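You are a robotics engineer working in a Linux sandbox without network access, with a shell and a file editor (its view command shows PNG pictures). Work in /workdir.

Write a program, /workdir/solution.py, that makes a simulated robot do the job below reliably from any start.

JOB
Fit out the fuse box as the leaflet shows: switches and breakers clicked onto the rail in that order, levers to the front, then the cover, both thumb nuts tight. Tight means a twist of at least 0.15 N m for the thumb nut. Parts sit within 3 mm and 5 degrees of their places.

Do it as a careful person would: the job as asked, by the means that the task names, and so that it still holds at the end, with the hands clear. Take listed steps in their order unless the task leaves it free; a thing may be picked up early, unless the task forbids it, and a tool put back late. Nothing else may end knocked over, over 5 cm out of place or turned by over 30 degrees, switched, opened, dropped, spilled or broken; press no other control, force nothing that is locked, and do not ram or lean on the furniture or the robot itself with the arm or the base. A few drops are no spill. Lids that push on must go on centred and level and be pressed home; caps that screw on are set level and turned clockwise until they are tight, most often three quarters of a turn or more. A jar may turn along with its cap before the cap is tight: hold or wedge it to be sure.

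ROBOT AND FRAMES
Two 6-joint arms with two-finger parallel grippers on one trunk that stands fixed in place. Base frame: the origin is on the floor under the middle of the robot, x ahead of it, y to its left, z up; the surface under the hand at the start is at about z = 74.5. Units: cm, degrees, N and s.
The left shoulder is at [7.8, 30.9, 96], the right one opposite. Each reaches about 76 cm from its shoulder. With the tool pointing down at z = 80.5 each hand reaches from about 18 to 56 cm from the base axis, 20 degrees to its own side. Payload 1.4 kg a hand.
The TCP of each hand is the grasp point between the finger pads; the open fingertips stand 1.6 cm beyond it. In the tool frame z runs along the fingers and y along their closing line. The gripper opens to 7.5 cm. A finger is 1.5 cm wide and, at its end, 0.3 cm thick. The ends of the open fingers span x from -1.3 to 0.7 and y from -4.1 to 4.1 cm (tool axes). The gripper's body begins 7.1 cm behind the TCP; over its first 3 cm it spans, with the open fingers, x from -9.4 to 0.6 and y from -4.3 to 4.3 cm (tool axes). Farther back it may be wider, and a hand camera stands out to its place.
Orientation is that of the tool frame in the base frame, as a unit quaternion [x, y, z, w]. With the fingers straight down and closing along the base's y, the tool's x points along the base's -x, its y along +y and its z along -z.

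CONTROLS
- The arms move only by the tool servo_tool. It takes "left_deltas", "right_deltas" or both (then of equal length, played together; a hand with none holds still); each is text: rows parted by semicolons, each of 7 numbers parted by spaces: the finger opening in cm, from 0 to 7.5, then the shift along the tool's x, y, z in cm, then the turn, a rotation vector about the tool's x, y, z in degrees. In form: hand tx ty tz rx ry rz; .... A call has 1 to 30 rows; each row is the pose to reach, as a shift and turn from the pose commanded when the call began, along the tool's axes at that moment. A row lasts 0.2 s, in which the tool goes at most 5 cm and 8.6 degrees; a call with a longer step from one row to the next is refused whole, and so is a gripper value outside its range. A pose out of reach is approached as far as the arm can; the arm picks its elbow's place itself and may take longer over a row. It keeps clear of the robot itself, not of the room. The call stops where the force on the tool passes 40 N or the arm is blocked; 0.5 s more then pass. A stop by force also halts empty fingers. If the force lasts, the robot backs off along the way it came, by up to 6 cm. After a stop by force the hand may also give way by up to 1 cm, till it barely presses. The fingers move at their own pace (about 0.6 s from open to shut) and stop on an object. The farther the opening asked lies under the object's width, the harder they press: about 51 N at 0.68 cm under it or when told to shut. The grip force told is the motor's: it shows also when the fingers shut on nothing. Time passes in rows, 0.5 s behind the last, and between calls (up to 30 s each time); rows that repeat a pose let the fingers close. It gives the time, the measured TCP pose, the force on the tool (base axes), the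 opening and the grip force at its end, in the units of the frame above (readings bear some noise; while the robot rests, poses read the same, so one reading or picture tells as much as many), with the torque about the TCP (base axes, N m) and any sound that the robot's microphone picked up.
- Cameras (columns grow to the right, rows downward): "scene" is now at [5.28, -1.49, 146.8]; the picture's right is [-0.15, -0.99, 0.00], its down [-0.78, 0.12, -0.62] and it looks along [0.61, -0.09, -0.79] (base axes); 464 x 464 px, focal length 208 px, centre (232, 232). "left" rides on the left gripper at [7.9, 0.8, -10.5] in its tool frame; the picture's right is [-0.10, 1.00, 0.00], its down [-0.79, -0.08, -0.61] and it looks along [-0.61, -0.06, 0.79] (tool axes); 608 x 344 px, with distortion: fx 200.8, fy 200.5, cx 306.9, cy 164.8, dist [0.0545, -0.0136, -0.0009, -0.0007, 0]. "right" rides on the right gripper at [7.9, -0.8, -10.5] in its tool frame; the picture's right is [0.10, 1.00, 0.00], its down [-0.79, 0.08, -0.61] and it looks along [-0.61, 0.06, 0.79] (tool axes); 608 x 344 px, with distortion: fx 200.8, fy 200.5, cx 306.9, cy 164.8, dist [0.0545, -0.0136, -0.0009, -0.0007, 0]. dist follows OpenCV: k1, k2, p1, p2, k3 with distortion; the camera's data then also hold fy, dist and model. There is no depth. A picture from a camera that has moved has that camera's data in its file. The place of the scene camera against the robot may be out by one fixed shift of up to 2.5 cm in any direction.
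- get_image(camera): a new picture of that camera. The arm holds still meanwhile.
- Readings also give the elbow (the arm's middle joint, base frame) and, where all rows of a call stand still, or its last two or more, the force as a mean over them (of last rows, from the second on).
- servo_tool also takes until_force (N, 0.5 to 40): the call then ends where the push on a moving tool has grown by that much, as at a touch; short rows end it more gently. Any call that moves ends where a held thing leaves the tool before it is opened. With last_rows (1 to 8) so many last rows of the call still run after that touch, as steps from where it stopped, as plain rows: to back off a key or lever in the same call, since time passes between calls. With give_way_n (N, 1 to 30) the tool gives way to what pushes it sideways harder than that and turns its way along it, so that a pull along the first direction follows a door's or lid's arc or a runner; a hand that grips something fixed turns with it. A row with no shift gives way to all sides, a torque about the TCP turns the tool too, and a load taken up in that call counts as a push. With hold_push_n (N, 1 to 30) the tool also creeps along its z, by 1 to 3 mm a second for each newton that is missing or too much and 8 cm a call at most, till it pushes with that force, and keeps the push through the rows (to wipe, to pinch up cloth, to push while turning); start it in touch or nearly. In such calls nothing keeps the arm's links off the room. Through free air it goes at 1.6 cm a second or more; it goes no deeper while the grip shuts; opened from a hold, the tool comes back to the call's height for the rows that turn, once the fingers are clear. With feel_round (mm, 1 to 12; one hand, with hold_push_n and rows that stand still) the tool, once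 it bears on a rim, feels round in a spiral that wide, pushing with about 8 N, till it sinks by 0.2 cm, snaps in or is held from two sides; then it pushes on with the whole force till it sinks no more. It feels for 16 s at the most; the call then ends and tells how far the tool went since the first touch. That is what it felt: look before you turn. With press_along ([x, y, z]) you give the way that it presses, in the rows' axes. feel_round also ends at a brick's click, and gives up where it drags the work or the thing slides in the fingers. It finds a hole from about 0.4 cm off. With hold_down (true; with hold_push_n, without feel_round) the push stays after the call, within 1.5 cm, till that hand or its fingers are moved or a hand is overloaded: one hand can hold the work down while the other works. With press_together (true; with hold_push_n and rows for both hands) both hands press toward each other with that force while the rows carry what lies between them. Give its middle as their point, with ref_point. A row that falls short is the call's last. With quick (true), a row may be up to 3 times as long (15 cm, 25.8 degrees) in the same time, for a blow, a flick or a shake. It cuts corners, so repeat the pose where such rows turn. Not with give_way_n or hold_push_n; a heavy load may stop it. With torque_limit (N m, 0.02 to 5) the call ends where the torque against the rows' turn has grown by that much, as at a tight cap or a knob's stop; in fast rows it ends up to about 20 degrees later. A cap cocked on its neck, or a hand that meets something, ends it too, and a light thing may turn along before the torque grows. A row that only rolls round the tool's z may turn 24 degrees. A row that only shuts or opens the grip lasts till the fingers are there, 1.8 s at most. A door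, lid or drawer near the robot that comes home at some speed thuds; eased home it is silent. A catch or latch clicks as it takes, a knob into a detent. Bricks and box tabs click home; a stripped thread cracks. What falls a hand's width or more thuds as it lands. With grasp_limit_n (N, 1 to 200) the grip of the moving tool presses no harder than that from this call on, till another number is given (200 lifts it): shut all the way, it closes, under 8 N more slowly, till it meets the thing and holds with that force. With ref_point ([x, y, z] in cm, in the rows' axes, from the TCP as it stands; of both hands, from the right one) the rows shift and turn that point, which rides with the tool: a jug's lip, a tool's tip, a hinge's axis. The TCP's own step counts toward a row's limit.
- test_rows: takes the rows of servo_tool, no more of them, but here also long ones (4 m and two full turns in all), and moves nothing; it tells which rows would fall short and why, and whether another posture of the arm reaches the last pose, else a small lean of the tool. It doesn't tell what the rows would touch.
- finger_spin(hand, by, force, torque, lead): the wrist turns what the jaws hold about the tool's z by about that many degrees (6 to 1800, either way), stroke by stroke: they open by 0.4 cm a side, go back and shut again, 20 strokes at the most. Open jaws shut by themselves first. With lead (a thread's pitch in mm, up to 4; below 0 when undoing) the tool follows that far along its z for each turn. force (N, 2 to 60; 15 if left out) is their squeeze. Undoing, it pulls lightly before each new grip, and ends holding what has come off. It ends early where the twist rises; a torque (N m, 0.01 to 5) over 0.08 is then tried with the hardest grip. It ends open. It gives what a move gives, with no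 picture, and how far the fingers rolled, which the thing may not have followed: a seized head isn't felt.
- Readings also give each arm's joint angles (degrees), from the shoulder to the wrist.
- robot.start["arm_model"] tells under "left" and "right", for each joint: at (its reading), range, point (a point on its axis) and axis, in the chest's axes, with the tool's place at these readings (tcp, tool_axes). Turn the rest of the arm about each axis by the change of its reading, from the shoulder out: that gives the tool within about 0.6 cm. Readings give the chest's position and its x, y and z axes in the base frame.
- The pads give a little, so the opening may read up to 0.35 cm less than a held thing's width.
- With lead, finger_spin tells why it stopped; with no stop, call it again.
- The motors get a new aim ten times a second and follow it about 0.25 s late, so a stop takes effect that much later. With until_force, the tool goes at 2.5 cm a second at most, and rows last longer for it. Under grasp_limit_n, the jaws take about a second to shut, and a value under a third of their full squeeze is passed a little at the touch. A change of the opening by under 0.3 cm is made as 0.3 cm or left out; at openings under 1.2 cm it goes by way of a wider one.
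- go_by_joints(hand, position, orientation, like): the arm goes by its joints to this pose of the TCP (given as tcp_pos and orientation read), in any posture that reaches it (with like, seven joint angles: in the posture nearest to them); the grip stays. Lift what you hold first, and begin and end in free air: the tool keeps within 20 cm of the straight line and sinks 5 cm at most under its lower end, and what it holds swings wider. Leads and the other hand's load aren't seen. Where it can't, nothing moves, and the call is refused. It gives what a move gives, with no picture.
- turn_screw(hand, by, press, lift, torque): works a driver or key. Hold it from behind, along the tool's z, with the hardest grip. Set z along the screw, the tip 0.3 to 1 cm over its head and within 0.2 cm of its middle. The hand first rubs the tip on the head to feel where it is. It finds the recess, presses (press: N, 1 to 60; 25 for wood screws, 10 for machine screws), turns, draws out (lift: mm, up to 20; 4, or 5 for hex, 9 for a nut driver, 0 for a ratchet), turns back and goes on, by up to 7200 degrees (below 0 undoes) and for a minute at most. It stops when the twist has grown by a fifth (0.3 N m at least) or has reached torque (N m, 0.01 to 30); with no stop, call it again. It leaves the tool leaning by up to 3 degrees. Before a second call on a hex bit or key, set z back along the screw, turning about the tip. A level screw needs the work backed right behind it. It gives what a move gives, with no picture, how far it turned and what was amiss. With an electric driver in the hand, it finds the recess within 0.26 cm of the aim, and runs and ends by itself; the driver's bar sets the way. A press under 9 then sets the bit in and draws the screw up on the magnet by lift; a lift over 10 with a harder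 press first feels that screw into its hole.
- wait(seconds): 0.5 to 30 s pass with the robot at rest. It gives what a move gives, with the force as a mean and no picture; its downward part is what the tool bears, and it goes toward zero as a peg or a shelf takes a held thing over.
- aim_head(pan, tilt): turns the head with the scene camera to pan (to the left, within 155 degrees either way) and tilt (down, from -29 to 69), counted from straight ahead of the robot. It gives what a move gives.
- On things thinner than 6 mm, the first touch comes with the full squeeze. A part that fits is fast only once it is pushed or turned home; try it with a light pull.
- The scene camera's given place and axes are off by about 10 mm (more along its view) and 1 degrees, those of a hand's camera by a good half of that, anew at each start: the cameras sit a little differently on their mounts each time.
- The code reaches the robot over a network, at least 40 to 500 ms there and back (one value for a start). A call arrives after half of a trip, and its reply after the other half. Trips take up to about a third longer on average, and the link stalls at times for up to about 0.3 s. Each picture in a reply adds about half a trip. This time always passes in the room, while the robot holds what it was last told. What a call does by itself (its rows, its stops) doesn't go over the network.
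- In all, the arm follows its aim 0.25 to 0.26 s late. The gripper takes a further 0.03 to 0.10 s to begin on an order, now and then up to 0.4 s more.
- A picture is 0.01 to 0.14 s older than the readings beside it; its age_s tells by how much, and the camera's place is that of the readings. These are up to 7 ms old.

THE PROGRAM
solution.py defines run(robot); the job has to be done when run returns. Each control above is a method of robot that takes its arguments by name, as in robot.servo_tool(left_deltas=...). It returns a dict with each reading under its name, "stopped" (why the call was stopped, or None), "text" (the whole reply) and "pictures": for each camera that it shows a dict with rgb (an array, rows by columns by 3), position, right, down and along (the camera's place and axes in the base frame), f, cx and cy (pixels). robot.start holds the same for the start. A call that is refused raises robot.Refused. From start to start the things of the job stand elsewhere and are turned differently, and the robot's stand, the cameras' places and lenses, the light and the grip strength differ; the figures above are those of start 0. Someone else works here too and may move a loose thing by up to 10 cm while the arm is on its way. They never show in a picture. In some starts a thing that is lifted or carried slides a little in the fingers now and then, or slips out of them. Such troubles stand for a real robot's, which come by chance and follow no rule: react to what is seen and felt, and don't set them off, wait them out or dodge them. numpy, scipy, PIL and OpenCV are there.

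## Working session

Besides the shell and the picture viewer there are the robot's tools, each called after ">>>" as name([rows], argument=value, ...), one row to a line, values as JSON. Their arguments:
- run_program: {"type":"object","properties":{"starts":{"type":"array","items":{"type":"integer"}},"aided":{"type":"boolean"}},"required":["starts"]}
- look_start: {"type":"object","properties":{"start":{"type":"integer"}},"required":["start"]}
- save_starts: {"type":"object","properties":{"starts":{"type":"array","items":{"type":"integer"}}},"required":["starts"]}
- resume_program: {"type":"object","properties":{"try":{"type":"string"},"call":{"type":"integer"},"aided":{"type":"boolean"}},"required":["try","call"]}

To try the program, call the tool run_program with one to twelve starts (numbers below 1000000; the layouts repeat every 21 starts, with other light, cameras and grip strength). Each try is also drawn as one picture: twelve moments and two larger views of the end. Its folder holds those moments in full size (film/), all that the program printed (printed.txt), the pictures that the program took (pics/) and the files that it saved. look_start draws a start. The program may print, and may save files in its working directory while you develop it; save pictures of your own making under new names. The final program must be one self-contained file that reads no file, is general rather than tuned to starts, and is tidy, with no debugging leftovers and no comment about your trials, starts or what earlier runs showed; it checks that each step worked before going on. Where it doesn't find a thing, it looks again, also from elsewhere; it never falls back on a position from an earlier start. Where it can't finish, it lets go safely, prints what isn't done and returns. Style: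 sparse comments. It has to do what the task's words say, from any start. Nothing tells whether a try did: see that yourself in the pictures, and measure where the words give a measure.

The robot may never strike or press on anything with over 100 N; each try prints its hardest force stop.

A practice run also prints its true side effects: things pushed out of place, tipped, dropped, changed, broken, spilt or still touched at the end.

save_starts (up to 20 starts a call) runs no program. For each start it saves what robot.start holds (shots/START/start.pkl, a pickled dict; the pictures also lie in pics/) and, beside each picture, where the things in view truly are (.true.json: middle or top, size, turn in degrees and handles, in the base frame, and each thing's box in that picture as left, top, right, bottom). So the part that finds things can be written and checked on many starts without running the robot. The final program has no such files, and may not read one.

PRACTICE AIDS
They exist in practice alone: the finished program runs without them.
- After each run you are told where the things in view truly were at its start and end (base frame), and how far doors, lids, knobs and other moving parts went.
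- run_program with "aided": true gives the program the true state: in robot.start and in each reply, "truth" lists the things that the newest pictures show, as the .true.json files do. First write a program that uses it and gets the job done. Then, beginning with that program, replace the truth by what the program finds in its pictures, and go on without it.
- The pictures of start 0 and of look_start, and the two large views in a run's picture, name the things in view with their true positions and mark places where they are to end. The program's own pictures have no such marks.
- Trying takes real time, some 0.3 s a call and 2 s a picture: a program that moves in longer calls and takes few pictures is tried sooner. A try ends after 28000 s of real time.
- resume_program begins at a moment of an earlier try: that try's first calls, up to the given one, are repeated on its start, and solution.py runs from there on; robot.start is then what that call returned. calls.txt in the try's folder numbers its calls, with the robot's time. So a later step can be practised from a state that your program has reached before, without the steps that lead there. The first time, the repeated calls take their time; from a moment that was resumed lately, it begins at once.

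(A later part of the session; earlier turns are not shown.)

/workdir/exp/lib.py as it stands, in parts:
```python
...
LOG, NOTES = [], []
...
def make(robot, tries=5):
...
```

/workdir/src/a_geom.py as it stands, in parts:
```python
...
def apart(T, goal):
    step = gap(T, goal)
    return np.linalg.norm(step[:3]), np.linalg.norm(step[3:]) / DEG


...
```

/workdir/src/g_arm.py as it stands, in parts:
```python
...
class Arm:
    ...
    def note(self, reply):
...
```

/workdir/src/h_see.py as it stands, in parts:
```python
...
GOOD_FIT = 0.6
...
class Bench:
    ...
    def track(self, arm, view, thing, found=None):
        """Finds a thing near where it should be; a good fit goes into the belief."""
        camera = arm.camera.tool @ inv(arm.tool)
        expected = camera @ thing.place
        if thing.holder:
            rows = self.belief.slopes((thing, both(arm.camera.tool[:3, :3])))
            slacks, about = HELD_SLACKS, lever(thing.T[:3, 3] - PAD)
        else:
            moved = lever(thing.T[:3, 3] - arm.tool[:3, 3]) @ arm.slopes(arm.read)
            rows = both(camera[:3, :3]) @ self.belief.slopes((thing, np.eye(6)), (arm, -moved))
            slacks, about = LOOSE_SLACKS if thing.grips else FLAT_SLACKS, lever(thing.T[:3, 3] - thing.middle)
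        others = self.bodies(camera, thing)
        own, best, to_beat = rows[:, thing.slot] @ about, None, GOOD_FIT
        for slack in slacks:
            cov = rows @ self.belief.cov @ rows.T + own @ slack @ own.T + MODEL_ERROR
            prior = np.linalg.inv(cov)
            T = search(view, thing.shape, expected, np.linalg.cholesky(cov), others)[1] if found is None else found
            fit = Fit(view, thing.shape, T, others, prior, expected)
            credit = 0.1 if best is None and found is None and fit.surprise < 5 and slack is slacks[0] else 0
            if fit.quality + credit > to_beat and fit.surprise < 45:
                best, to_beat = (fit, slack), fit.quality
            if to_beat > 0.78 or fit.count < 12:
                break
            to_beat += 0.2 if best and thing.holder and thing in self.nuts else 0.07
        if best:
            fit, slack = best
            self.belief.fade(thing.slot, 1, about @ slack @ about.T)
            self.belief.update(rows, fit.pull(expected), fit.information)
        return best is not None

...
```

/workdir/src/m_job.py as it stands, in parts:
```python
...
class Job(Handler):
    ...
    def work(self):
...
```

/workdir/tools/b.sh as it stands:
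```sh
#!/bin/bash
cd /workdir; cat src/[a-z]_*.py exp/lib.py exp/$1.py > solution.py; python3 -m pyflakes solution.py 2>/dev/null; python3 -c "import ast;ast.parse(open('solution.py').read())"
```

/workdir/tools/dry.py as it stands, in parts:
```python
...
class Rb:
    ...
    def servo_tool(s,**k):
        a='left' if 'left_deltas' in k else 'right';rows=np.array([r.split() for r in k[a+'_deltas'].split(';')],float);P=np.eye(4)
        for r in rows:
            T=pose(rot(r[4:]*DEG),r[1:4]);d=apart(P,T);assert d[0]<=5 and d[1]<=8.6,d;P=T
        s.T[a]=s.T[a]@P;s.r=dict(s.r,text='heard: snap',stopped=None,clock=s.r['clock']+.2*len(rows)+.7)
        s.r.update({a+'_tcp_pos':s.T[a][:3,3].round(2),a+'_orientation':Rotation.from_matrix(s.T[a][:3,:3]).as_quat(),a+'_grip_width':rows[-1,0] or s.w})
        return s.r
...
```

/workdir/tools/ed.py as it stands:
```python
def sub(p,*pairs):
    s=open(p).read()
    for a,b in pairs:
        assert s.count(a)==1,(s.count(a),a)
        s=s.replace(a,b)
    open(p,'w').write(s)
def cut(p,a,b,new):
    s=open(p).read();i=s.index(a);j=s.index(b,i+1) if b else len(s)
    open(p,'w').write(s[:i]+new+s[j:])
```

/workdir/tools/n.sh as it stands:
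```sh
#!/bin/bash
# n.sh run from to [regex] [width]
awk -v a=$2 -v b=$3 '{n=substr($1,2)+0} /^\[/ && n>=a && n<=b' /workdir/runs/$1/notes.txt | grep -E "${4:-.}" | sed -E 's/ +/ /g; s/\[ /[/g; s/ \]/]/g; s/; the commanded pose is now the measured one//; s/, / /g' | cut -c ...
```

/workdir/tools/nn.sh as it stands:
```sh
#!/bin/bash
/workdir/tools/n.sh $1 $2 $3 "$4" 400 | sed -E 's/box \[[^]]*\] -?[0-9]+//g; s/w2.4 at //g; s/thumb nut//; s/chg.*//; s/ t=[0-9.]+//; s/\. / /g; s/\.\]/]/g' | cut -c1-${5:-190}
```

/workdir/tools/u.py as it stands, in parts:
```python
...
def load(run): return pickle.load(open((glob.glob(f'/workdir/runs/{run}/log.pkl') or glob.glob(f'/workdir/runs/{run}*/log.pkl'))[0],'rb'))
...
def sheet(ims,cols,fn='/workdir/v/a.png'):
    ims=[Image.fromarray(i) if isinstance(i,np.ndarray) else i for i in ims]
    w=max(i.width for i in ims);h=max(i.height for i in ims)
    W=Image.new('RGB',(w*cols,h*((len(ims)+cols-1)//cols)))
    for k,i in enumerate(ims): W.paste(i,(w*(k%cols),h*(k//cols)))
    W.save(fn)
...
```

```bash
cd /workdir; python3 - <<'E'
exec(open('tools/ed.py').read())
sub('src/h_see.py',("credit = 0.1 if best is None and found is None and fit.surprise < 5 and slack is slacks[0] else 0","credit = 0.1 * (found is None and slack is slacks[0] and fit.surprise < 5)"),
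("best, to_beat = (fit, slack), fit.quality","best, to_beat = (fit, slack), max(fit.quality, GOOD_FIT)"))
E
grep -H -B2 "SETBACK.*left the fingers" runs/01[2-7]_*/notes.txt | grep -E "servo" | sed -E 's/ +/ /g' | cut -c6-330; tools/nn.sh 017_start22 100 140 "STEP|PLAN|SETBACK|RANK|REL" 200 | head -14
```

```text
015_start11/notes.txt-[289] servo l t=563.9 [34.12, 19.58, 91.99] F [1.5, -0.1, 0.5] g 0.0 43.1 
017_start22/notes.txt-[106] servo l t=229.1 [40.36, 41.41, 82.42] F [-0.3, -0.37, 1.04] g 4.44 54.6 
017_start22/notes.txt-[107] servo l t=231.0 [40.16, 41.42, 84.76] F [0.2, -0.3, -0.3] g 0.81 55.0 stopped in row 4 (left hand): the held thing left the tool; the commanded pose is now the measured one 
[100] REL purple part [1.26 43.15 -0.83 0.5 0.08 -1.28] TRUE [1.3 43 4.8] yaw -1.0 tilt 0 
[103] REL purple part [1.24 43.13 -0.82 0.52 0.04 -1.37] TRUE [1.3 43 4.8] yaw -1.0 tilt 0 
[107] SETBACK the purple part left the fingers
[111] RANK purple part 5 [40.1 41.5 79.3] t1 y-2 [1.3]; [40 41.6 79.6] t1 y179 [0.7]; [39.7 41.7 79.7] t6 y179 [0.3]; cpu 66
[113] RANK purple part 7 [40.1 41.6 79.3] t1 y-1 [1.3 1.4]; [40.1 41.5 79.5] t1 y179 [0.7 0.6]; [40 41.5 79.5] t2 y179 [0.4 0.6]; cpu 67
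[113] PLAN purple part l w4.5 at [40 41 82] z[-0 -0.2 -1] m2.1 c2.3 > l w4.5 at [38 -2 83] z[-0 -0.2 -1] m4.2 c0.4 6 0.5s
[115] REL purple part [1.39 43.11 -0.77 0.6 0.06 -0.81] TRUE [1.4 42.8 4.8] yaw -1.0 tilt 0 
[118] REL purple part [1.4 43.04 -0.78 0.61 0.04 -1.01] TRUE [1.4 42.8 4.8] yaw -1.0 tilt 0 
[123] REL purple part [1.28 42.87 1.24 0.8 0.32 -0.67] TRUE [1.4 42.7 6.8] yaw -1.0 tilt 0 
[123] PLAN purple part l w4.5 at [38 -2 83] z[-0 -0.2 -1] m4.2 c0.2 1 0.4s
[127] REL purple part [-0.31 -0.78 7.72 0.1 0.18 -0.04] TRUE [-0.3 -0.8 13.4] yaw 0.0 tilt 1 
[131] REL purple part [-0.01 -0.48 3.52 0.59 -0.17 -0.05] TRUE [0 -0.5 9.2] yaw 0.0 tilt 0 
[135] REL purple part [-0.01 -0.05 0.12 -1.27 0.06 0.22] TRUE [0 0 5.8] yaw 0.0 tilt 0 
[140] STEP fit_breaker yellow part
```

```bash
cd /workdir; cat > exp/e9.py <<'E'
RATE = 0.07
def main(robot):
    b = make(robot, 8); rnd = np.random.default_rng(int(abs(np.sum(robot.start['pictures']['left']['rgb'][::9, ::9]))))
    inner = Arm.play
    def play(self, commands, opening=None):
        if self.held and opening is None and apart(self.command, commands[-1])[0] > 3 and rnd.random() < RATE * (2 if self.held is b.cover else 1):
            k = rnd.integers(1, min(len(commands), 30) + 1)
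            inner(self, commands[:k]); note('INJECT', self.held.name, self.held.middle)
            self.note(robot.servo_tool(**{self.side + '_deltas': '; '.join([f'{min(self.width + 1.2, 7.5):.2f} 0 0 0 0 0 0'] * 4)}))
            commands = commands[k - 1:] + commands[-1:] * 3
        return inner(self, commands, opening)
    Arm.play = play
    b.work(); print(len(LOG), 'calls', 'cpu %.0f' % time.process_time())
E
tools/b.sh e9
```

```text
(no output)
```

>>> run_program(starts=[22,9,13,16,19,20], aided=true)

```text
start 22: the program ran to its end; ended at 1687 s after 681 calls; force stops 0; side effects: none; picture: runs/018_start22/film.png
truly, at the start (base frame, cm): fuse box cover middle [49.3, -36.0, 77.5], turned -92.0 degrees; red main switch middle [51.6, 36.5, 79.3], turned -91.0 degrees; orange safety switch middle [52.0, 51.5, 79.3], turned -91.0 degrees; purple breaker middle [40.1, 41.3, 79.3], turned -91.0 degrees; yellow breaker middle [40.4, 52.8, 79.3], turned -91.0 degrees; blue breaker middle [51.8, 44.0, 79.3], turned -91.0 degrees; black breaker middle [40.0, 35.8, 79.3], turned -91.0 degrees; green breaker middle [40.3, 47.1, 79.3], turned -91.0 degrees; thumb nut middle [37.6, -30.5, 76.6], turned -171.0 degrees; thumb nut middle [35.0, -42.9, 75.6], turned 179.0 degrees; fuse box middle [49.0, -2.5, 78.8], turned -90.0 degrees; breaker board middle [46.0, 44.1, 75.3], turned -91.0 degrees; cover board middle [47.3, -35.9, 75.5], turned -92.0 degrees
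truly, at the end (base frame, cm): fuse box cover middle [48.5, -1.7, 82.6], turned -90.0 degrees; red main switch middle [48.5, 4.7, 80.2], turned -90.0 degrees; orange safety switch middle [48.5, 1.1, 80.2], turned -90.0 degrees; purple breaker middle [48.5, -1.6, 80.2], turned -90.0 degrees; yellow breaker middle [48.5, -3.4, 80.2], turned -90.0 degrees; blue breaker middle [48.5, -5.2, 80.2], turned -90.0 degrees; black breaker middle [48.5, -7.0, 80.2], turned -90.0 degrees; green breaker middle [48.5, -8.8, 80.2], turned -90.0 degrees; thumb nut middle [48.6, -13.4, 83.4], turned -104.0 degrees; thumb nut middle [48.4, 10.2, 83.4], turned 144.0 degrees; breaker board middle [46.0, 44.1, 75.3], turned -92.0 degrees; cover board middle [47.3, -35.9, 75.5], turned -92.0 degrees; polishing rag middle [38.2, -82.9, 96.1], its own corners [[24.5, -96.2, 96.1], [50.5, -96.6, 96.1], [51.3, -70.4, 96.1], [25.2, -69.9, 96.1]], 100% lying open
truly, parts that move: vice handle turns from 0 (shut) to 4900 (open) degrees: 0 at the start, 0 to 0 on the way, 0 at the end; vice jaw slides from -2 (shut) to 55 (open) mm: -2 at the start, -2 to -2 on the way, -2 at the end
orange part, try 1: the orange part left the fingers
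orange part, try 2: the orange part left the fingers
yellow part, try 1: the yellow part left the fingers
cover, try 1: the cover can't be gripped where it is
cover, try 2: the cover can't be gripped where it is
cover, try 3: the cover can't be gripped where it is
cover, try 4: the cover left the fingers
thumb nut, try 1: the thumb nut left the fingers
The fuse box is fitted out.
681 calls cpu 169

start 9: the program ran to its end; ended at 1214 s after 473 calls; force stops 0; side effects: none; picture: runs/018_start9/film.png
truly, at the start (base frame, cm): fuse box cover middle [48.5, -40.5, 77.5], turned -90.0 degrees; red main switch middle [53.4, 32.3, 79.3], turned -85.0 degrees; orange safety switch middle [52.0, 47.2, 79.3], turned -85.0 degrees; purple breaker middle [41.5, 35.7, 79.3], turned -85.0 degrees; yellow breaker middle [40.4, 47.1, 79.3], turned -85.0 degrees; blue breaker middle [52.7, 39.8, 79.3], turned -85.0 degrees; black breaker middle [42.0, 30.2, 79.3], turned -85.0 degrees; green breaker middle [40.9, 41.5, 79.3], turned -85.0 degrees; thumb nut middle [38.0, -35.5, 76.8], turned -90.0 degrees; thumb nut middle [38.0, -45.5, 76.8], turned -90.0 degrees; fuse box middle [49.0, -7.5, 78.8], turned -90.0 degrees; breaker board middle [47.0, 39.2, 75.3], turned -85.0 degrees; cover board middle [46.5, -40.5, 75.5], turned -90.0 degrees
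truly, at the end (base frame, cm): fuse box cover middle [48.6, -5.8, 82.6], turned -91.0 degrees; red main switch middle [48.8, 0.5, 80.2], turned -91.0 degrees; orange safety switch middle [48.7, -3.1, 80.2], turned -91.0 degrees; purple breaker middle [48.6, -5.8, 80.2], turned -91.0 degrees; yellow breaker middle [48.6, -7.6, 80.2], turned -91.0 degrees; blue breaker middle [48.5, -9.4, 80.2], turned -91.0 degrees; black breaker middle [48.5, -11.2, 80.2], turned -91.0 degrees; green breaker middle [48.4, -13.0, 80.2], turned -91.0 degrees; thumb nut middle [48.9, 6.0, 83.4], turned -151.0 degrees; thumb nut middle [48.3, -17.6, 83.4], turned -43.0 degrees; cover board middle [46.5, -40.5, 75.5], turned -90.0 degrees; breaker board middle [47.0, 39.2, 75.3], turned -85.0 degrees
truly, parts that move: vice handle turns from 0 (shut) to 4900 (open) degrees: 0 at the start, 0 to 0 on the way, 0 at the end; vice jaw slides from -2 (shut) to 55 (open) mm: -2 at the start, -2 to -2 on the way, -2 at the end
blue part, try 1: the blue part left the fingers
thumb nut, try 1: the thumb nut is not where it should be
The fuse box is fitted out.
473 calls cpu 139

start 13: the program ran to its end; ended at 1430 s after 747 calls; force stops 0; side effects: none; picture: runs/018_start13/film.png
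truly, at the start (base frame, cm): fuse box cover middle [53.5, -35.5, 77.5], turned -90.0 degrees; red main switch middle [58.3, 37.1, 79.3], turned -87.0 degrees; orange safety switch middle [57.5, 52.1, 79.3], turned -87.0 degrees; purple breaker middle [46.5, 41.0, 79.3], turned -87.0 degrees; yellow breaker middle [45.9, 52.5, 79.3], turned -87.0 degrees; blue breaker middle [57.9, 44.6, 79.3], turned -87.0 degrees; black breaker middle [46.8, 35.5, 79.3], turned -87.0 degrees; green breaker middle [46.2, 46.8, 79.3], turned -87.0 degrees; thumb nut middle [43.0, -30.5, 76.8], turned -90.0 degrees; thumb nut middle [43.0, -40.5, 76.8], turned -90.0 degrees; cover board middle [51.5, -35.5, 75.5], turned -90.0 degrees; breaker board middle [52.1, 44.3, 75.3], turned -87.0 degrees; polishing rag middle [43.2, -82.9, 96.1], its own corners [[29.5, -96.2, 96.1], [55.5, -96.6, 96.1], [56.3, -70.4, 96.1], [30.2, -69.9, 96.1]], 100% lying open
truly, at the end (base frame, cm): fuse box cover middle [52.7, -1.8, 82.6], turned -92.0 degrees; red main switch middle [52.8, 4.5, 80.2], turned -92.0 degrees; orange safety switch middle [52.8, 0.9, 80.2], turned -92.0 degrees; purple breaker middle [52.7, -1.8, 80.2], turned -91.0 degrees; yellow breaker middle [52.7, -3.6, 80.2], turned -91.0 degrees; blue breaker middle [52.6, -5.4, 80.2], turned -91.0 degrees; black breaker middle [52.6, -7.2, 80.2], turned -91.0 degrees; green breaker middle [52.6, -9.0, 80.2], turned -91.0 degrees; thumb nut middle [26.8, -28.4, 75.9], turned -81.0 degrees; thumb nut middle [53.0, 10.0, 83.4], turned -153.0 degrees; breaker board middle [52.1, 44.3, 75.3], turned -87.0 degrees; cover board middle [51.5, -35.5, 75.5], turned -90.0 degrees; polishing rag middle [43.2, -82.9, 96.1], its own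 corners [[29.5, -96.2, 96.1], [55.5, -96.6, 96.1], [56.3, -70.4, 96.1], [30.2, -69.9, 96.1]], 100% lying open
truly, parts that move: vice handle turns from 0 (shut) to 4900 (open) degrees: 0 at the start, 0 to 0 on the way, 0 at the end; vice jaw slides from -2 (shut) to 55 (open) mm: -2 at the start, -2 to -2 on the way, -2 at the end
red part, try 1: the red part left the fingers
red part, try 2: the red part left the fingers
red part, try 3: the red part left the fingers
yellow part, try 1: the yellow part left the fingers
yellow part, try 2: the yellow part left the fingers
cover, try 1: the cover left the fingers
cover, try 2: the cover left the fingers
cover, try 3: the cover left the fingers
cover, try 4: the cover left the fingers
thumb nut, try 1: the thumb nut left the fingers
thumb nut, try 2: the thumb nut can't be gripped where it is
thumb nut, try 3: the thumb nut can't be gripped where it is
thumb nut, try 4: the thumb nut can't be gripped where it is
thumb nut, try 5: the thumb nut can't be gripped where it is
thumb nut, try 6: the thumb nut can't be gripped where it is
thumb nut, try 7: the thumb nut can't be gripped where it is
thumb nut, try 8: the thumb nut can't be gripped where it is
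Not done: tighten the second nut
747 calls cpu 225

start 16: the program ran to its end; ended at 1680 s after 734 calls; force stops 0; side effects: none; picture: runs/018_start16/film.png
truly, at the start (base frame, cm): fuse box cover middle [53.5, -45.5, 77.5], turned -90.0 degrees; red main switch middle [59.7, 26.2, 79.3], turned -87.0 degrees; orange safety switch middle [58.9, 41.1, 79.3], turned -87.0 degrees; purple breaker middle [47.9, 30.0, 79.3], turned -87.0 degrees; yellow breaker middle [47.3, 41.5, 79.3], turned -87.0 degrees; blue breaker middle [59.3, 33.6, 79.3], turned -87.0 degrees; black breaker middle [48.2, 24.5, 79.3], turned -87.0 degrees; green breaker middle [47.6, 35.8, 79.3], turned -87.0 degrees; thumb nut middle [43.0, -40.5, 76.8], turned -90.0 degrees; thumb nut middle [43.0, -50.5, 76.8], turned -90.0 degrees; fuse box middle [54.0, -12.5, 78.8], turned -90.0 degrees; breaker board middle [53.5, 33.3, 75.3], turned -87.0 degrees; cover board middle [51.5, -45.5, 75.5], turned -90.0 degrees
truly, at the end (base frame, cm): fuse box cover middle [53.5, -45.5, 77.5], turned -90.0 degrees; red main switch middle [51.4, -3.4, 80.2], turned -88.0 degrees; orange safety switch middle [51.6, -7.0, 80.2], turned -88.0 degrees; purple breaker middle [51.7, -9.7, 80.2], turned -88.0 degrees; yellow breaker middle [51.8, -11.5, 80.2], turned -88.0 degrees; blue breaker middle [20.4, 22.7, 78.1], turned -111.0 degrees; black breaker middle [48.2, 24.5, 79.3], turned -87.0 degrees; green breaker middle [47.6, 35.8, 79.3], turned -87.0 degrees; thumb nut middle [43.0, -40.5, 76.8], turned -90.0 degrees; thumb nut middle [43.0, -50.5, 76.8], turned -90.0 degrees; cover board middle [51.5, -45.5, 75.5], turned -90.0 degrees; breaker board middle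 [53.5, 33.3, 75.3], turned -87.0 degrees
truly, parts that move: vice handle turns from 0 (shut) to 4900 (open) degrees: 0 at the start, 0 to 0 on the way, 0 at the end; vice jaw slides from -2 (shut) to 55 (open) mm: -2 at the start, -2 to -2 on the way, -2 at the end
red part, try 1: the red part did not drop onto the rail
orange part, try 1: the orange part left the fingers
purple part, try 1: the purple part is not where it should be
blue part, try 1: the blue part left the fingers
blue part, try 2: not found: blue part
blue part, try 3: not found: blue part
blue part, try 4: not found: blue part
blue part, try 5: not found: blue part
blue part, try 6: not found: blue part
blue part, try 7: not found: blue part
blue part, try 8: not found: blue part
Not done: fit the blue part; fit the black part; fit the green part; fit the cover; tighten the first nut; tighten the second nut
734 calls cpu 282

start 19: the program ran to its end; ended at 1463 s after 572 calls; force stops 0; side effects: none; picture: runs/018_start19/film.png
truly, at the start (base frame, cm): fuse box cover middle [53.5, -40.5, 77.5], turned -90.0 degrees; red main switch middle [58.6, 32.0, 79.3], turned -85.0 degrees; orange safety switch middle [57.4, 46.9, 79.3], turned -85.0 degrees; purple breaker middle [46.7, 35.5, 79.3], turned -85.0 degrees; yellow breaker middle [45.7, 47.0, 79.3], turned -85.0 degrees; blue breaker middle [58.0, 39.5, 79.3], turned -85.0 degrees; black breaker middle [47.2, 30.0, 79.3], turned -85.0 degrees; green breaker middle [46.2, 41.3, 79.3], turned -85.0 degrees; thumb nut middle [43.0, -35.5, 76.8], turned -90.0 degrees; thumb nut middle [43.0, -45.5, 76.8], turned -90.0 degrees; fuse box middle [54.0, -7.5, 78.8], turned -90.0 degrees; breaker board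 middle [52.2, 39.0, 75.3], turned -85.0 degrees; cover board middle [51.5, -40.5, 75.5], turned -90.0 degrees
truly, at the end (base frame, cm): fuse box cover middle [53.2, -6.1, 82.6], turned -91.0 degrees; red main switch middle [53.2, 0.1, 80.2], turned -91.0 degrees; orange safety switch middle [53.1, -3.5, 80.2], turned -91.0 degrees; purple breaker middle [53.1, -6.2, 80.2], turned -91.0 degrees; yellow breaker middle [53.1, -8.0, 80.2], turned -91.0 degrees; blue breaker middle [53.0, -9.8, 80.2], turned -91.0 degrees; black breaker middle [53.0, -11.6, 80.2], turned -91.0 degrees; green breaker middle [53.0, -13.4, 80.2], turned -91.0 degrees; thumb nut middle [52.9, -18.0, 83.4], turned 56.0 degrees; thumb nut middle [53.2, 5.6, 83.4], turned -136.0 degrees; cover board middle [51.5, -40.5, 75.5], turned -90.0 degrees; breaker board middle [52.2, 39.0, 75.3], turned -85.0 degrees
truly, parts that move: vice handle turns from 0 (shut) to 4900 (open) degrees: 0 at the start, 0 to 0 on the way, 0 at the end; vice jaw slides from -2 (shut) to 55 (open) mm: -2 at the start, -2 to -2 on the way, -2 at the end
orange part, try 1: the orange part left the fingers
cover, try 1: the cover left the fingers
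The fuse box is fitted out.
572 calls cpu 134

start 20: the program ran to its end; ended at 1326 s after 590 calls; force stops 0; side effects: none; picture: runs/018_start20/film.png
truly, at the start (base frame, cm): fuse box cover middle [53.5, -45.5, 77.5], turned -90.0 degrees; red main switch middle [59.7, 25.7, 79.3], turned -89.0 degrees; orange safety switch middle [59.5, 40.7, 79.3], turned -89.0 degrees; purple breaker middle [48.0, 30.0, 79.3], turned -89.0 degrees; yellow breaker middle [47.9, 41.5, 79.3], turned -89.0 degrees; blue breaker middle [59.6, 33.2, 79.3], turned -89.0 degrees; black breaker middle [48.1, 24.5, 79.3], turned -89.0 degrees; green breaker middle [48.0, 35.8, 79.3], turned -89.0 degrees; thumb nut middle [43.0, -40.5, 76.8], turned -90.0 degrees; thumb nut middle [43.0, -50.5, 76.8], turned -90.0 degrees; cover board middle [51.5, -45.5, 75.5], turned -90.0 degrees; breaker board middle [53.8, 33.1, 75.3], turned -89.0 degrees
truly, at the end (base frame, cm): fuse box cover middle [53.6, -10.3, 82.6], turned -92.0 degrees; red main switch middle [53.8, -3.9, 80.2], turned -92.0 degrees; orange safety switch middle [53.7, -7.5, 80.2], turned -92.0 degrees; purple breaker middle [53.6, -10.2, 80.2], turned -92.0 degrees; yellow breaker middle [53.6, -12.0, 80.2], turned -92.0 degrees; blue breaker middle [53.5, -13.8, 80.2], turned -92.0 degrees; black breaker middle [53.4, -15.6, 80.2], turned -92.0 degrees; green breaker middle [53.4, -17.4, 80.2], turned -92.0 degrees; thumb nut middle [54.0, 1.6, 83.4], turned -139.0 degrees; thumb nut middle [53.2, -22.0, 83.4], turned -56.0 degrees; cover board middle [51.5, -45.5, 75.5], turned -90.0 degrees; breaker board middle [53.8, 33.1, 75.3], turned -89.0 degrees
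truly, parts that move: vice handle turns from 0 (shut) to 4900 (open) degrees: 0 at the start, 0 to 0 on the way, 0 at the end; vice jaw slides from -2 (shut) to 55 (open) mm: -2 at the start, -2 to -2 on the way, -2 at the end
orange part, try 1: the orange part left the fingers
blue part, try 1: the blue part left the fingers
blue part, try 2: the blue part is not where it should be
blue part, try 3: the blue part left the fingers
The fuse box is fitted out.
590 calls cpu 153
```

```bash
cd /workdir; grep -n -E "SETBACK the cover can't|STEP fit_cover|PLAN cover" runs/018_start22/notes.txt | sed -E 's/ +/ /g' | cut -c1-220 | head -8; tools/n.sh 018_start22 0 900 "fit cover q" 150 | head -6; echo; tools/nn.sh 018_start13 600 720 "INJECT|SETBACK|RANK|PLAN" 220 | head -14; echo;  tools/nn.sh 018_start16 0 340 "INJECT|SETBACK|RANK blue" 200 | tail -24
```

```text
702:[400] STEP fit_cover cover
703:[400] PLAN cover r w1.2 at [ 54. -36. 79.] z[-0. -0. -1.] m3.5 c0.2 > r w1.2 at [43. -2. 84.] z[-0. -0. -1.] m2.1 c0.2 2 0.1s
725:[412] SETBACK the cover can't be gripped where it is
729:[414] SETBACK the cover can't be gripped where it is
733:[416] SETBACK the cover can't be gripped where it is
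753:[426] PLAN cover r w1.2 at [ 52. -36. 79.] z[ 0. 0.5 -0.9] m3.2 c1.9 > r w1.2 at [43. -2. 84.] z[ 0. 0.5 -0.9] m5.2 c1.4 2 0.1s
776:[439] PLAN cover r w1.2 at [43. -2. 84.] z[ 0. 0.5 -0.9] m5.2 c0.4 1 0.1s
[14] fit cover q1.00/330/x0 at [49.4 -36.14 76.35 -0.6 0.07 -3.28] chg [0. 0. -0. -0. 0.01 0.] 0.0s
[404] fit cover q0.94/230/x0 at [49.12 -35.96 76.53 -0.23 0.15 -1.82] chg [-0.04 0.07 0.02 -0.02 0.11 -0.06] 0.1s
[407] fit cover q0.89/205/x0 at [49.11 -35.96 76.54 -0.16 0.15 -1.8] chg [-0.01 0.02 -0.01 0.03 -0.05 0.] 0.1s
[412] fit cover q0.92/195/x19 at [48.66 -35.96 77.07 0.16 -0.37 -2.1] chg [0.02 0.01 1.14 0.97 -0.52 -0.04] 0.2s
[414] fit cover q0.93/187/x0 at [48.37 -35.95 80.73 0.28 0.23 -2.06] chg [-0. 0.01 0.03 -0.12 0.07 -0.03] 0.2s
[416] fit cover q0.92/178/x0 at [48.19 -35.9 84.44 0.13 0.73 -2.1] chg [0. 0. 0. -0.01 -0.03 0.02] 0.2s

[609] PLAN  r [39 10 85] z[-0.1 0.1 -1] m2.3 c0.3 1 1.4s
[662] PLAN  r [43 -30 78] z[0 -0 -1] m5.8 c0.0 > r [38 -14 85] z[-0 -0 -1] m5.4 c0.0 2 1.4s
[674] PLAN  r [38 -14 85] z[-0 0 -1] m5.5 c0.0 1 1.4s
[676] INJECT  [42.14 -26.05 88.15]
[678] SETBACK the  left the fingers
[681] RANK  2 cpu 164
[683] RANK  0 cpu 169
[685] RANK  0 cpu 173
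[687] RANK  33 [26.4 -29.3 74.9] t69 y91 [-0 -0 -0 2]; [26.5 -28.7 75.7] t179 y161 [-0 -0 -0 1.9]; [26.5 -28.5 75] t16 y149 [-0 -0 -0 1.6]; cpu 176
[689] RANK  36 [26.6 -28.4 75.6] t180 y40 [-0 -0 1.9 2]; [26.6 -28.4 74.7] t11 y149 [-0 -0 1.8 0.6]; [26.4 -29.3 74.9] t69 y91 [-0 -0 2.1 -0.2]; cpu 179
[689] SETBACK the  can't be gripped where it is
[693] RANK  34 [27.1 -28.9 74.6] t57 y158 [2.2]; [26.6 -28.7 75.6] t179 y-99 [2.1]; [26.5 -28.6 74.7] t13 y1 [1.4]; cpu 183
[695] RANK  39 [26.8 -28.5 75.6] t179 y12 [2.1 1.8]; [26.8 -28.5 74.5] t10 y2 [1.6 1.7]; [27.2 -28.8 74.7] t58 y157 [2.2 0.4]; cpu 185
[695] SETBACK the  can't be gripped where it is

[38] RANK blue part 3 [59.5 34.1 79.2] t1 y4 [1.5]; cpu 39
[40] RANK blue part 4 [59.5 34 79.1] t1 y4 [1.5 1.3]; cpu 47
[89] SETBACK the red part did not drop onto the rail
[123] INJECT orange part [52.17 30.57 91.33]
[125] SETBACK the orange part left the fingers
[197] SETBACK the purple part is not where it should be
[234] INJECT purple part [38.9 -4.21 80.17]
[305] SETBACK the blue part left the fingers
[308] RANK blue part 0 cpu 94
[310] RANK blue part 0 cpu 97
[312] RANK blue part 0 cpu 97
[314] RANK blue part 0 cpu 97
[316] RANK blue part 0 cpu 98
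[318] RANK blue part 0 cpu 98
[320] RANK blue part 2 [20.2 22.2 78.8] t12 y164 [-0 -0 -0 0.1]; cpu 100
[323] RANK blue part 1 [20.2 22.2 78.8] t12 y164 [-0 -0 0.1 -0]; cpu 104
[326] RANK blue part 1 [20.2 22.2 78.8] t12 y164 [-0 0.1 -0 -0]; cpu 104
[329] RANK blue part 1 [20.2 22.2 78.8] t12 y164 [0.1 -0 -0 -0]; cpu 108
[331] RANK blue part 1 cpu 108
[334] RANK blue part 0 cpu 109
[336] RANK blue part 0 cpu 110
[338] RANK blue part 0 cpu 111
```

```bash
cd /workdir; tools/nn.sh 018_start16 296 308 "." 230; tools/nn.sh 018_start16 74 90 "REL|servo" 200;  tools/nn.sh 018_start16 196 197 "." 200; tools/nn.sh 018_start9 0 900 "NOFIT  ?q|NOFIT thumb" 200; python3 - <<'E'
import sys;sys.path.insert(0,'tools')
from u import *
a=Image.open(sorted(glob.glob('runs/018_start16/film/*'))[7]);print(a.size)
d=load('018_start16')
sheet([a]+[next(iter(d['log'][n-1]['r']['pictures'].values()))['rgb'][::-1,::-1] for n in (308,320,323)],2)
E
```

```text
[296] servo l [33.43 20.09 83.32] F [0.0 0.3 0.0] g 6.51 0.1 
[297] pic left
[297] fit blue part q0.96/82/x0 at [33.9 20.2 74.55 -0.03 0.15 -19.95] 
[297] REL blue part [-3.99 28.27 -2.04 0.11 -0.02 -22.27] TRUE [-4.27 24.68 3.6] yaw -21.0 tilt 0 
[298] servo l [33.26 20.1 82.98] F [0.3 -0.5 -0.2] g 6.51 0.0 
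[299] servo l [33.29 20.1 81.16] F [-0.2 0.0 1.5] g 6.51 0.0 
[300] servo l [33.35 20.09 81.02] F [0.3 0.7 0.9] g 6.51 0.0 
[301] servo l [33.29 20.13 81.0] F [0.21 0.21 0.69] g 4.44 52.4 
[302] servo l [33.07 20.19 83.07] F [-0.4 0.8 -1.6] g 4.44 52.2 
[303] pic left
[303] fit blue part q0.85/69/x0 at [33.67 20.33 76.61 0.01 0.4 -19.34] 
[303] REL blue part [-4.21 28.4 0.02 0.14 0.22 -21.67] TRUE [-4.47 24.78 5.7] yaw -21.0 tilt 1 
[303] PLAN blue part l w4.5 at [39 -8 83] z[0 -0.2 -1] m1.9 c0.4 1 0.4s
[304] servo l [32.92 20.2 92.74] F [-0.3 -0.2 -1.1] g 4.44 51.9 
[305] servo l [39.87 5.38 95.03] F [-2.5 1.3 -1.0] g 0.0 36.1 stopped in row 7 (left hand): the held thing left the tool 
[305] SETBACK the blue part left the fingers
[306] servo l [39.89 5.41 95.05] F [0.03 0.06 -0.15] g 1.41 0.0 
[307] servo l [37.32 7.28 93.47] F [0.5 -0.5 0.6] g 7.51 0.1 
[308] pic left
[308] fit fuse box q0.84/644/x0 at [38.92 -4.26 74.54 -0.09 0.19 2.19] 
[308] RANK blue part 0 cpu 94
[74] REL red part [-4.65 18.41 0.16 -0.33 0.37 -21.96] TRUE [-4.67 24.79 5.8] yaw -22.0 tilt 0 
[75] servo l [32.91 20.73 92.88] F [0.2 0.9 -2.4] g 4.48 52.2 
[76] servo l [38.07 1.6 93.27] F [-0.6 -0.4 -3.3] g 4.48 52.2 
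[77] servo l [38.07 1.51 91.27] F [0.8 0.0 -1.4] g 4.48 52.0 
[78] REL red part [0.19 -0.8 8.13 -0.47 0.07 -0.2] TRUE [0.1 5.5 13.7] yaw 0.0 tilt 0 
[79] servo l [37.96 1.37 87.39] F [-0.6 0.8 -3.3] g 4.48 52.4 
[80] servo l [37.93 1.63 86.77] F [-0.6 1.3 -2.0] g 4.48 52.2 
[81] servo l [37.93 1.54 86.63] F [-0.3 -0.2 -1.4] g 4.48 52.2 
[82] servo l [37.84 1.7 86.41] F [0.2 -0.4 -2.5] g 4.48 51.7 
[83] REL red part [-0.09 -0.62 3.21 0.26 -0.1 -0.15] TRUE [-0.2 5.6 8.9] yaw 0.0 tilt 0 
[84] servo l [37.8 2.07 84.37] F [-1.1 0.4 -2.3] g 4.48 51.8 
[85] servo l [37.78 2.51 84.08] F [1.1 -1.5 -2.1] g 4.48 51.6 
[86] servo l [37.74 2.48 83.65] F [-1.3 -1.2 4.9] g 4.48 51.8 
[87] REL red part [-0.24 0.1 0.5 0.56 -0.01 0.21] TRUE [-0.29 6.31 6.2] yaw 0.0 tilt 0 
[88] servo l [37.76 2.6 83.65] F [-1.1 -1.3 5.9] g 4.48 51.7 
[89] REL red part [-0.22 0.1 0.5 0.25 -0.29 0.07] TRUE [-0.29 6.41 6.2] yaw 0.0 tilt 1 
[90] servo l [37.43 2.65 87.37] F [-0.3 0.0 -2.7] g 4.48 52.0 
[196] servo l [47.37 29.81 84.26] F [0.5 0.6 -0.6] g 4.51 0.1 
[197] pic left
[197] NOFIT purple part q0.32/87/x18 q0.23/94/x9 q0.17/95/x1 at [47.62 30.12 77.72 0.21 0.38 3.85] 
[197] fit breaker board q0.84/44/x4 at [53.52 33.63 74.47 0.05 -0.01 3.64] 
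[197] SETBACK the purple part is not where it should be
[197] REL purple part [10.12 34.1 1.26 0.26 0.03 1.54] TRUE [10.5 34.12 5] yaw 2.0 tilt 6 
[322] NOFIT  q0.14/88/x0 q0.22/88/x9 at [37.94 -45.68 75.27 0.04 0.08 179.91] 
(640, 400)
```

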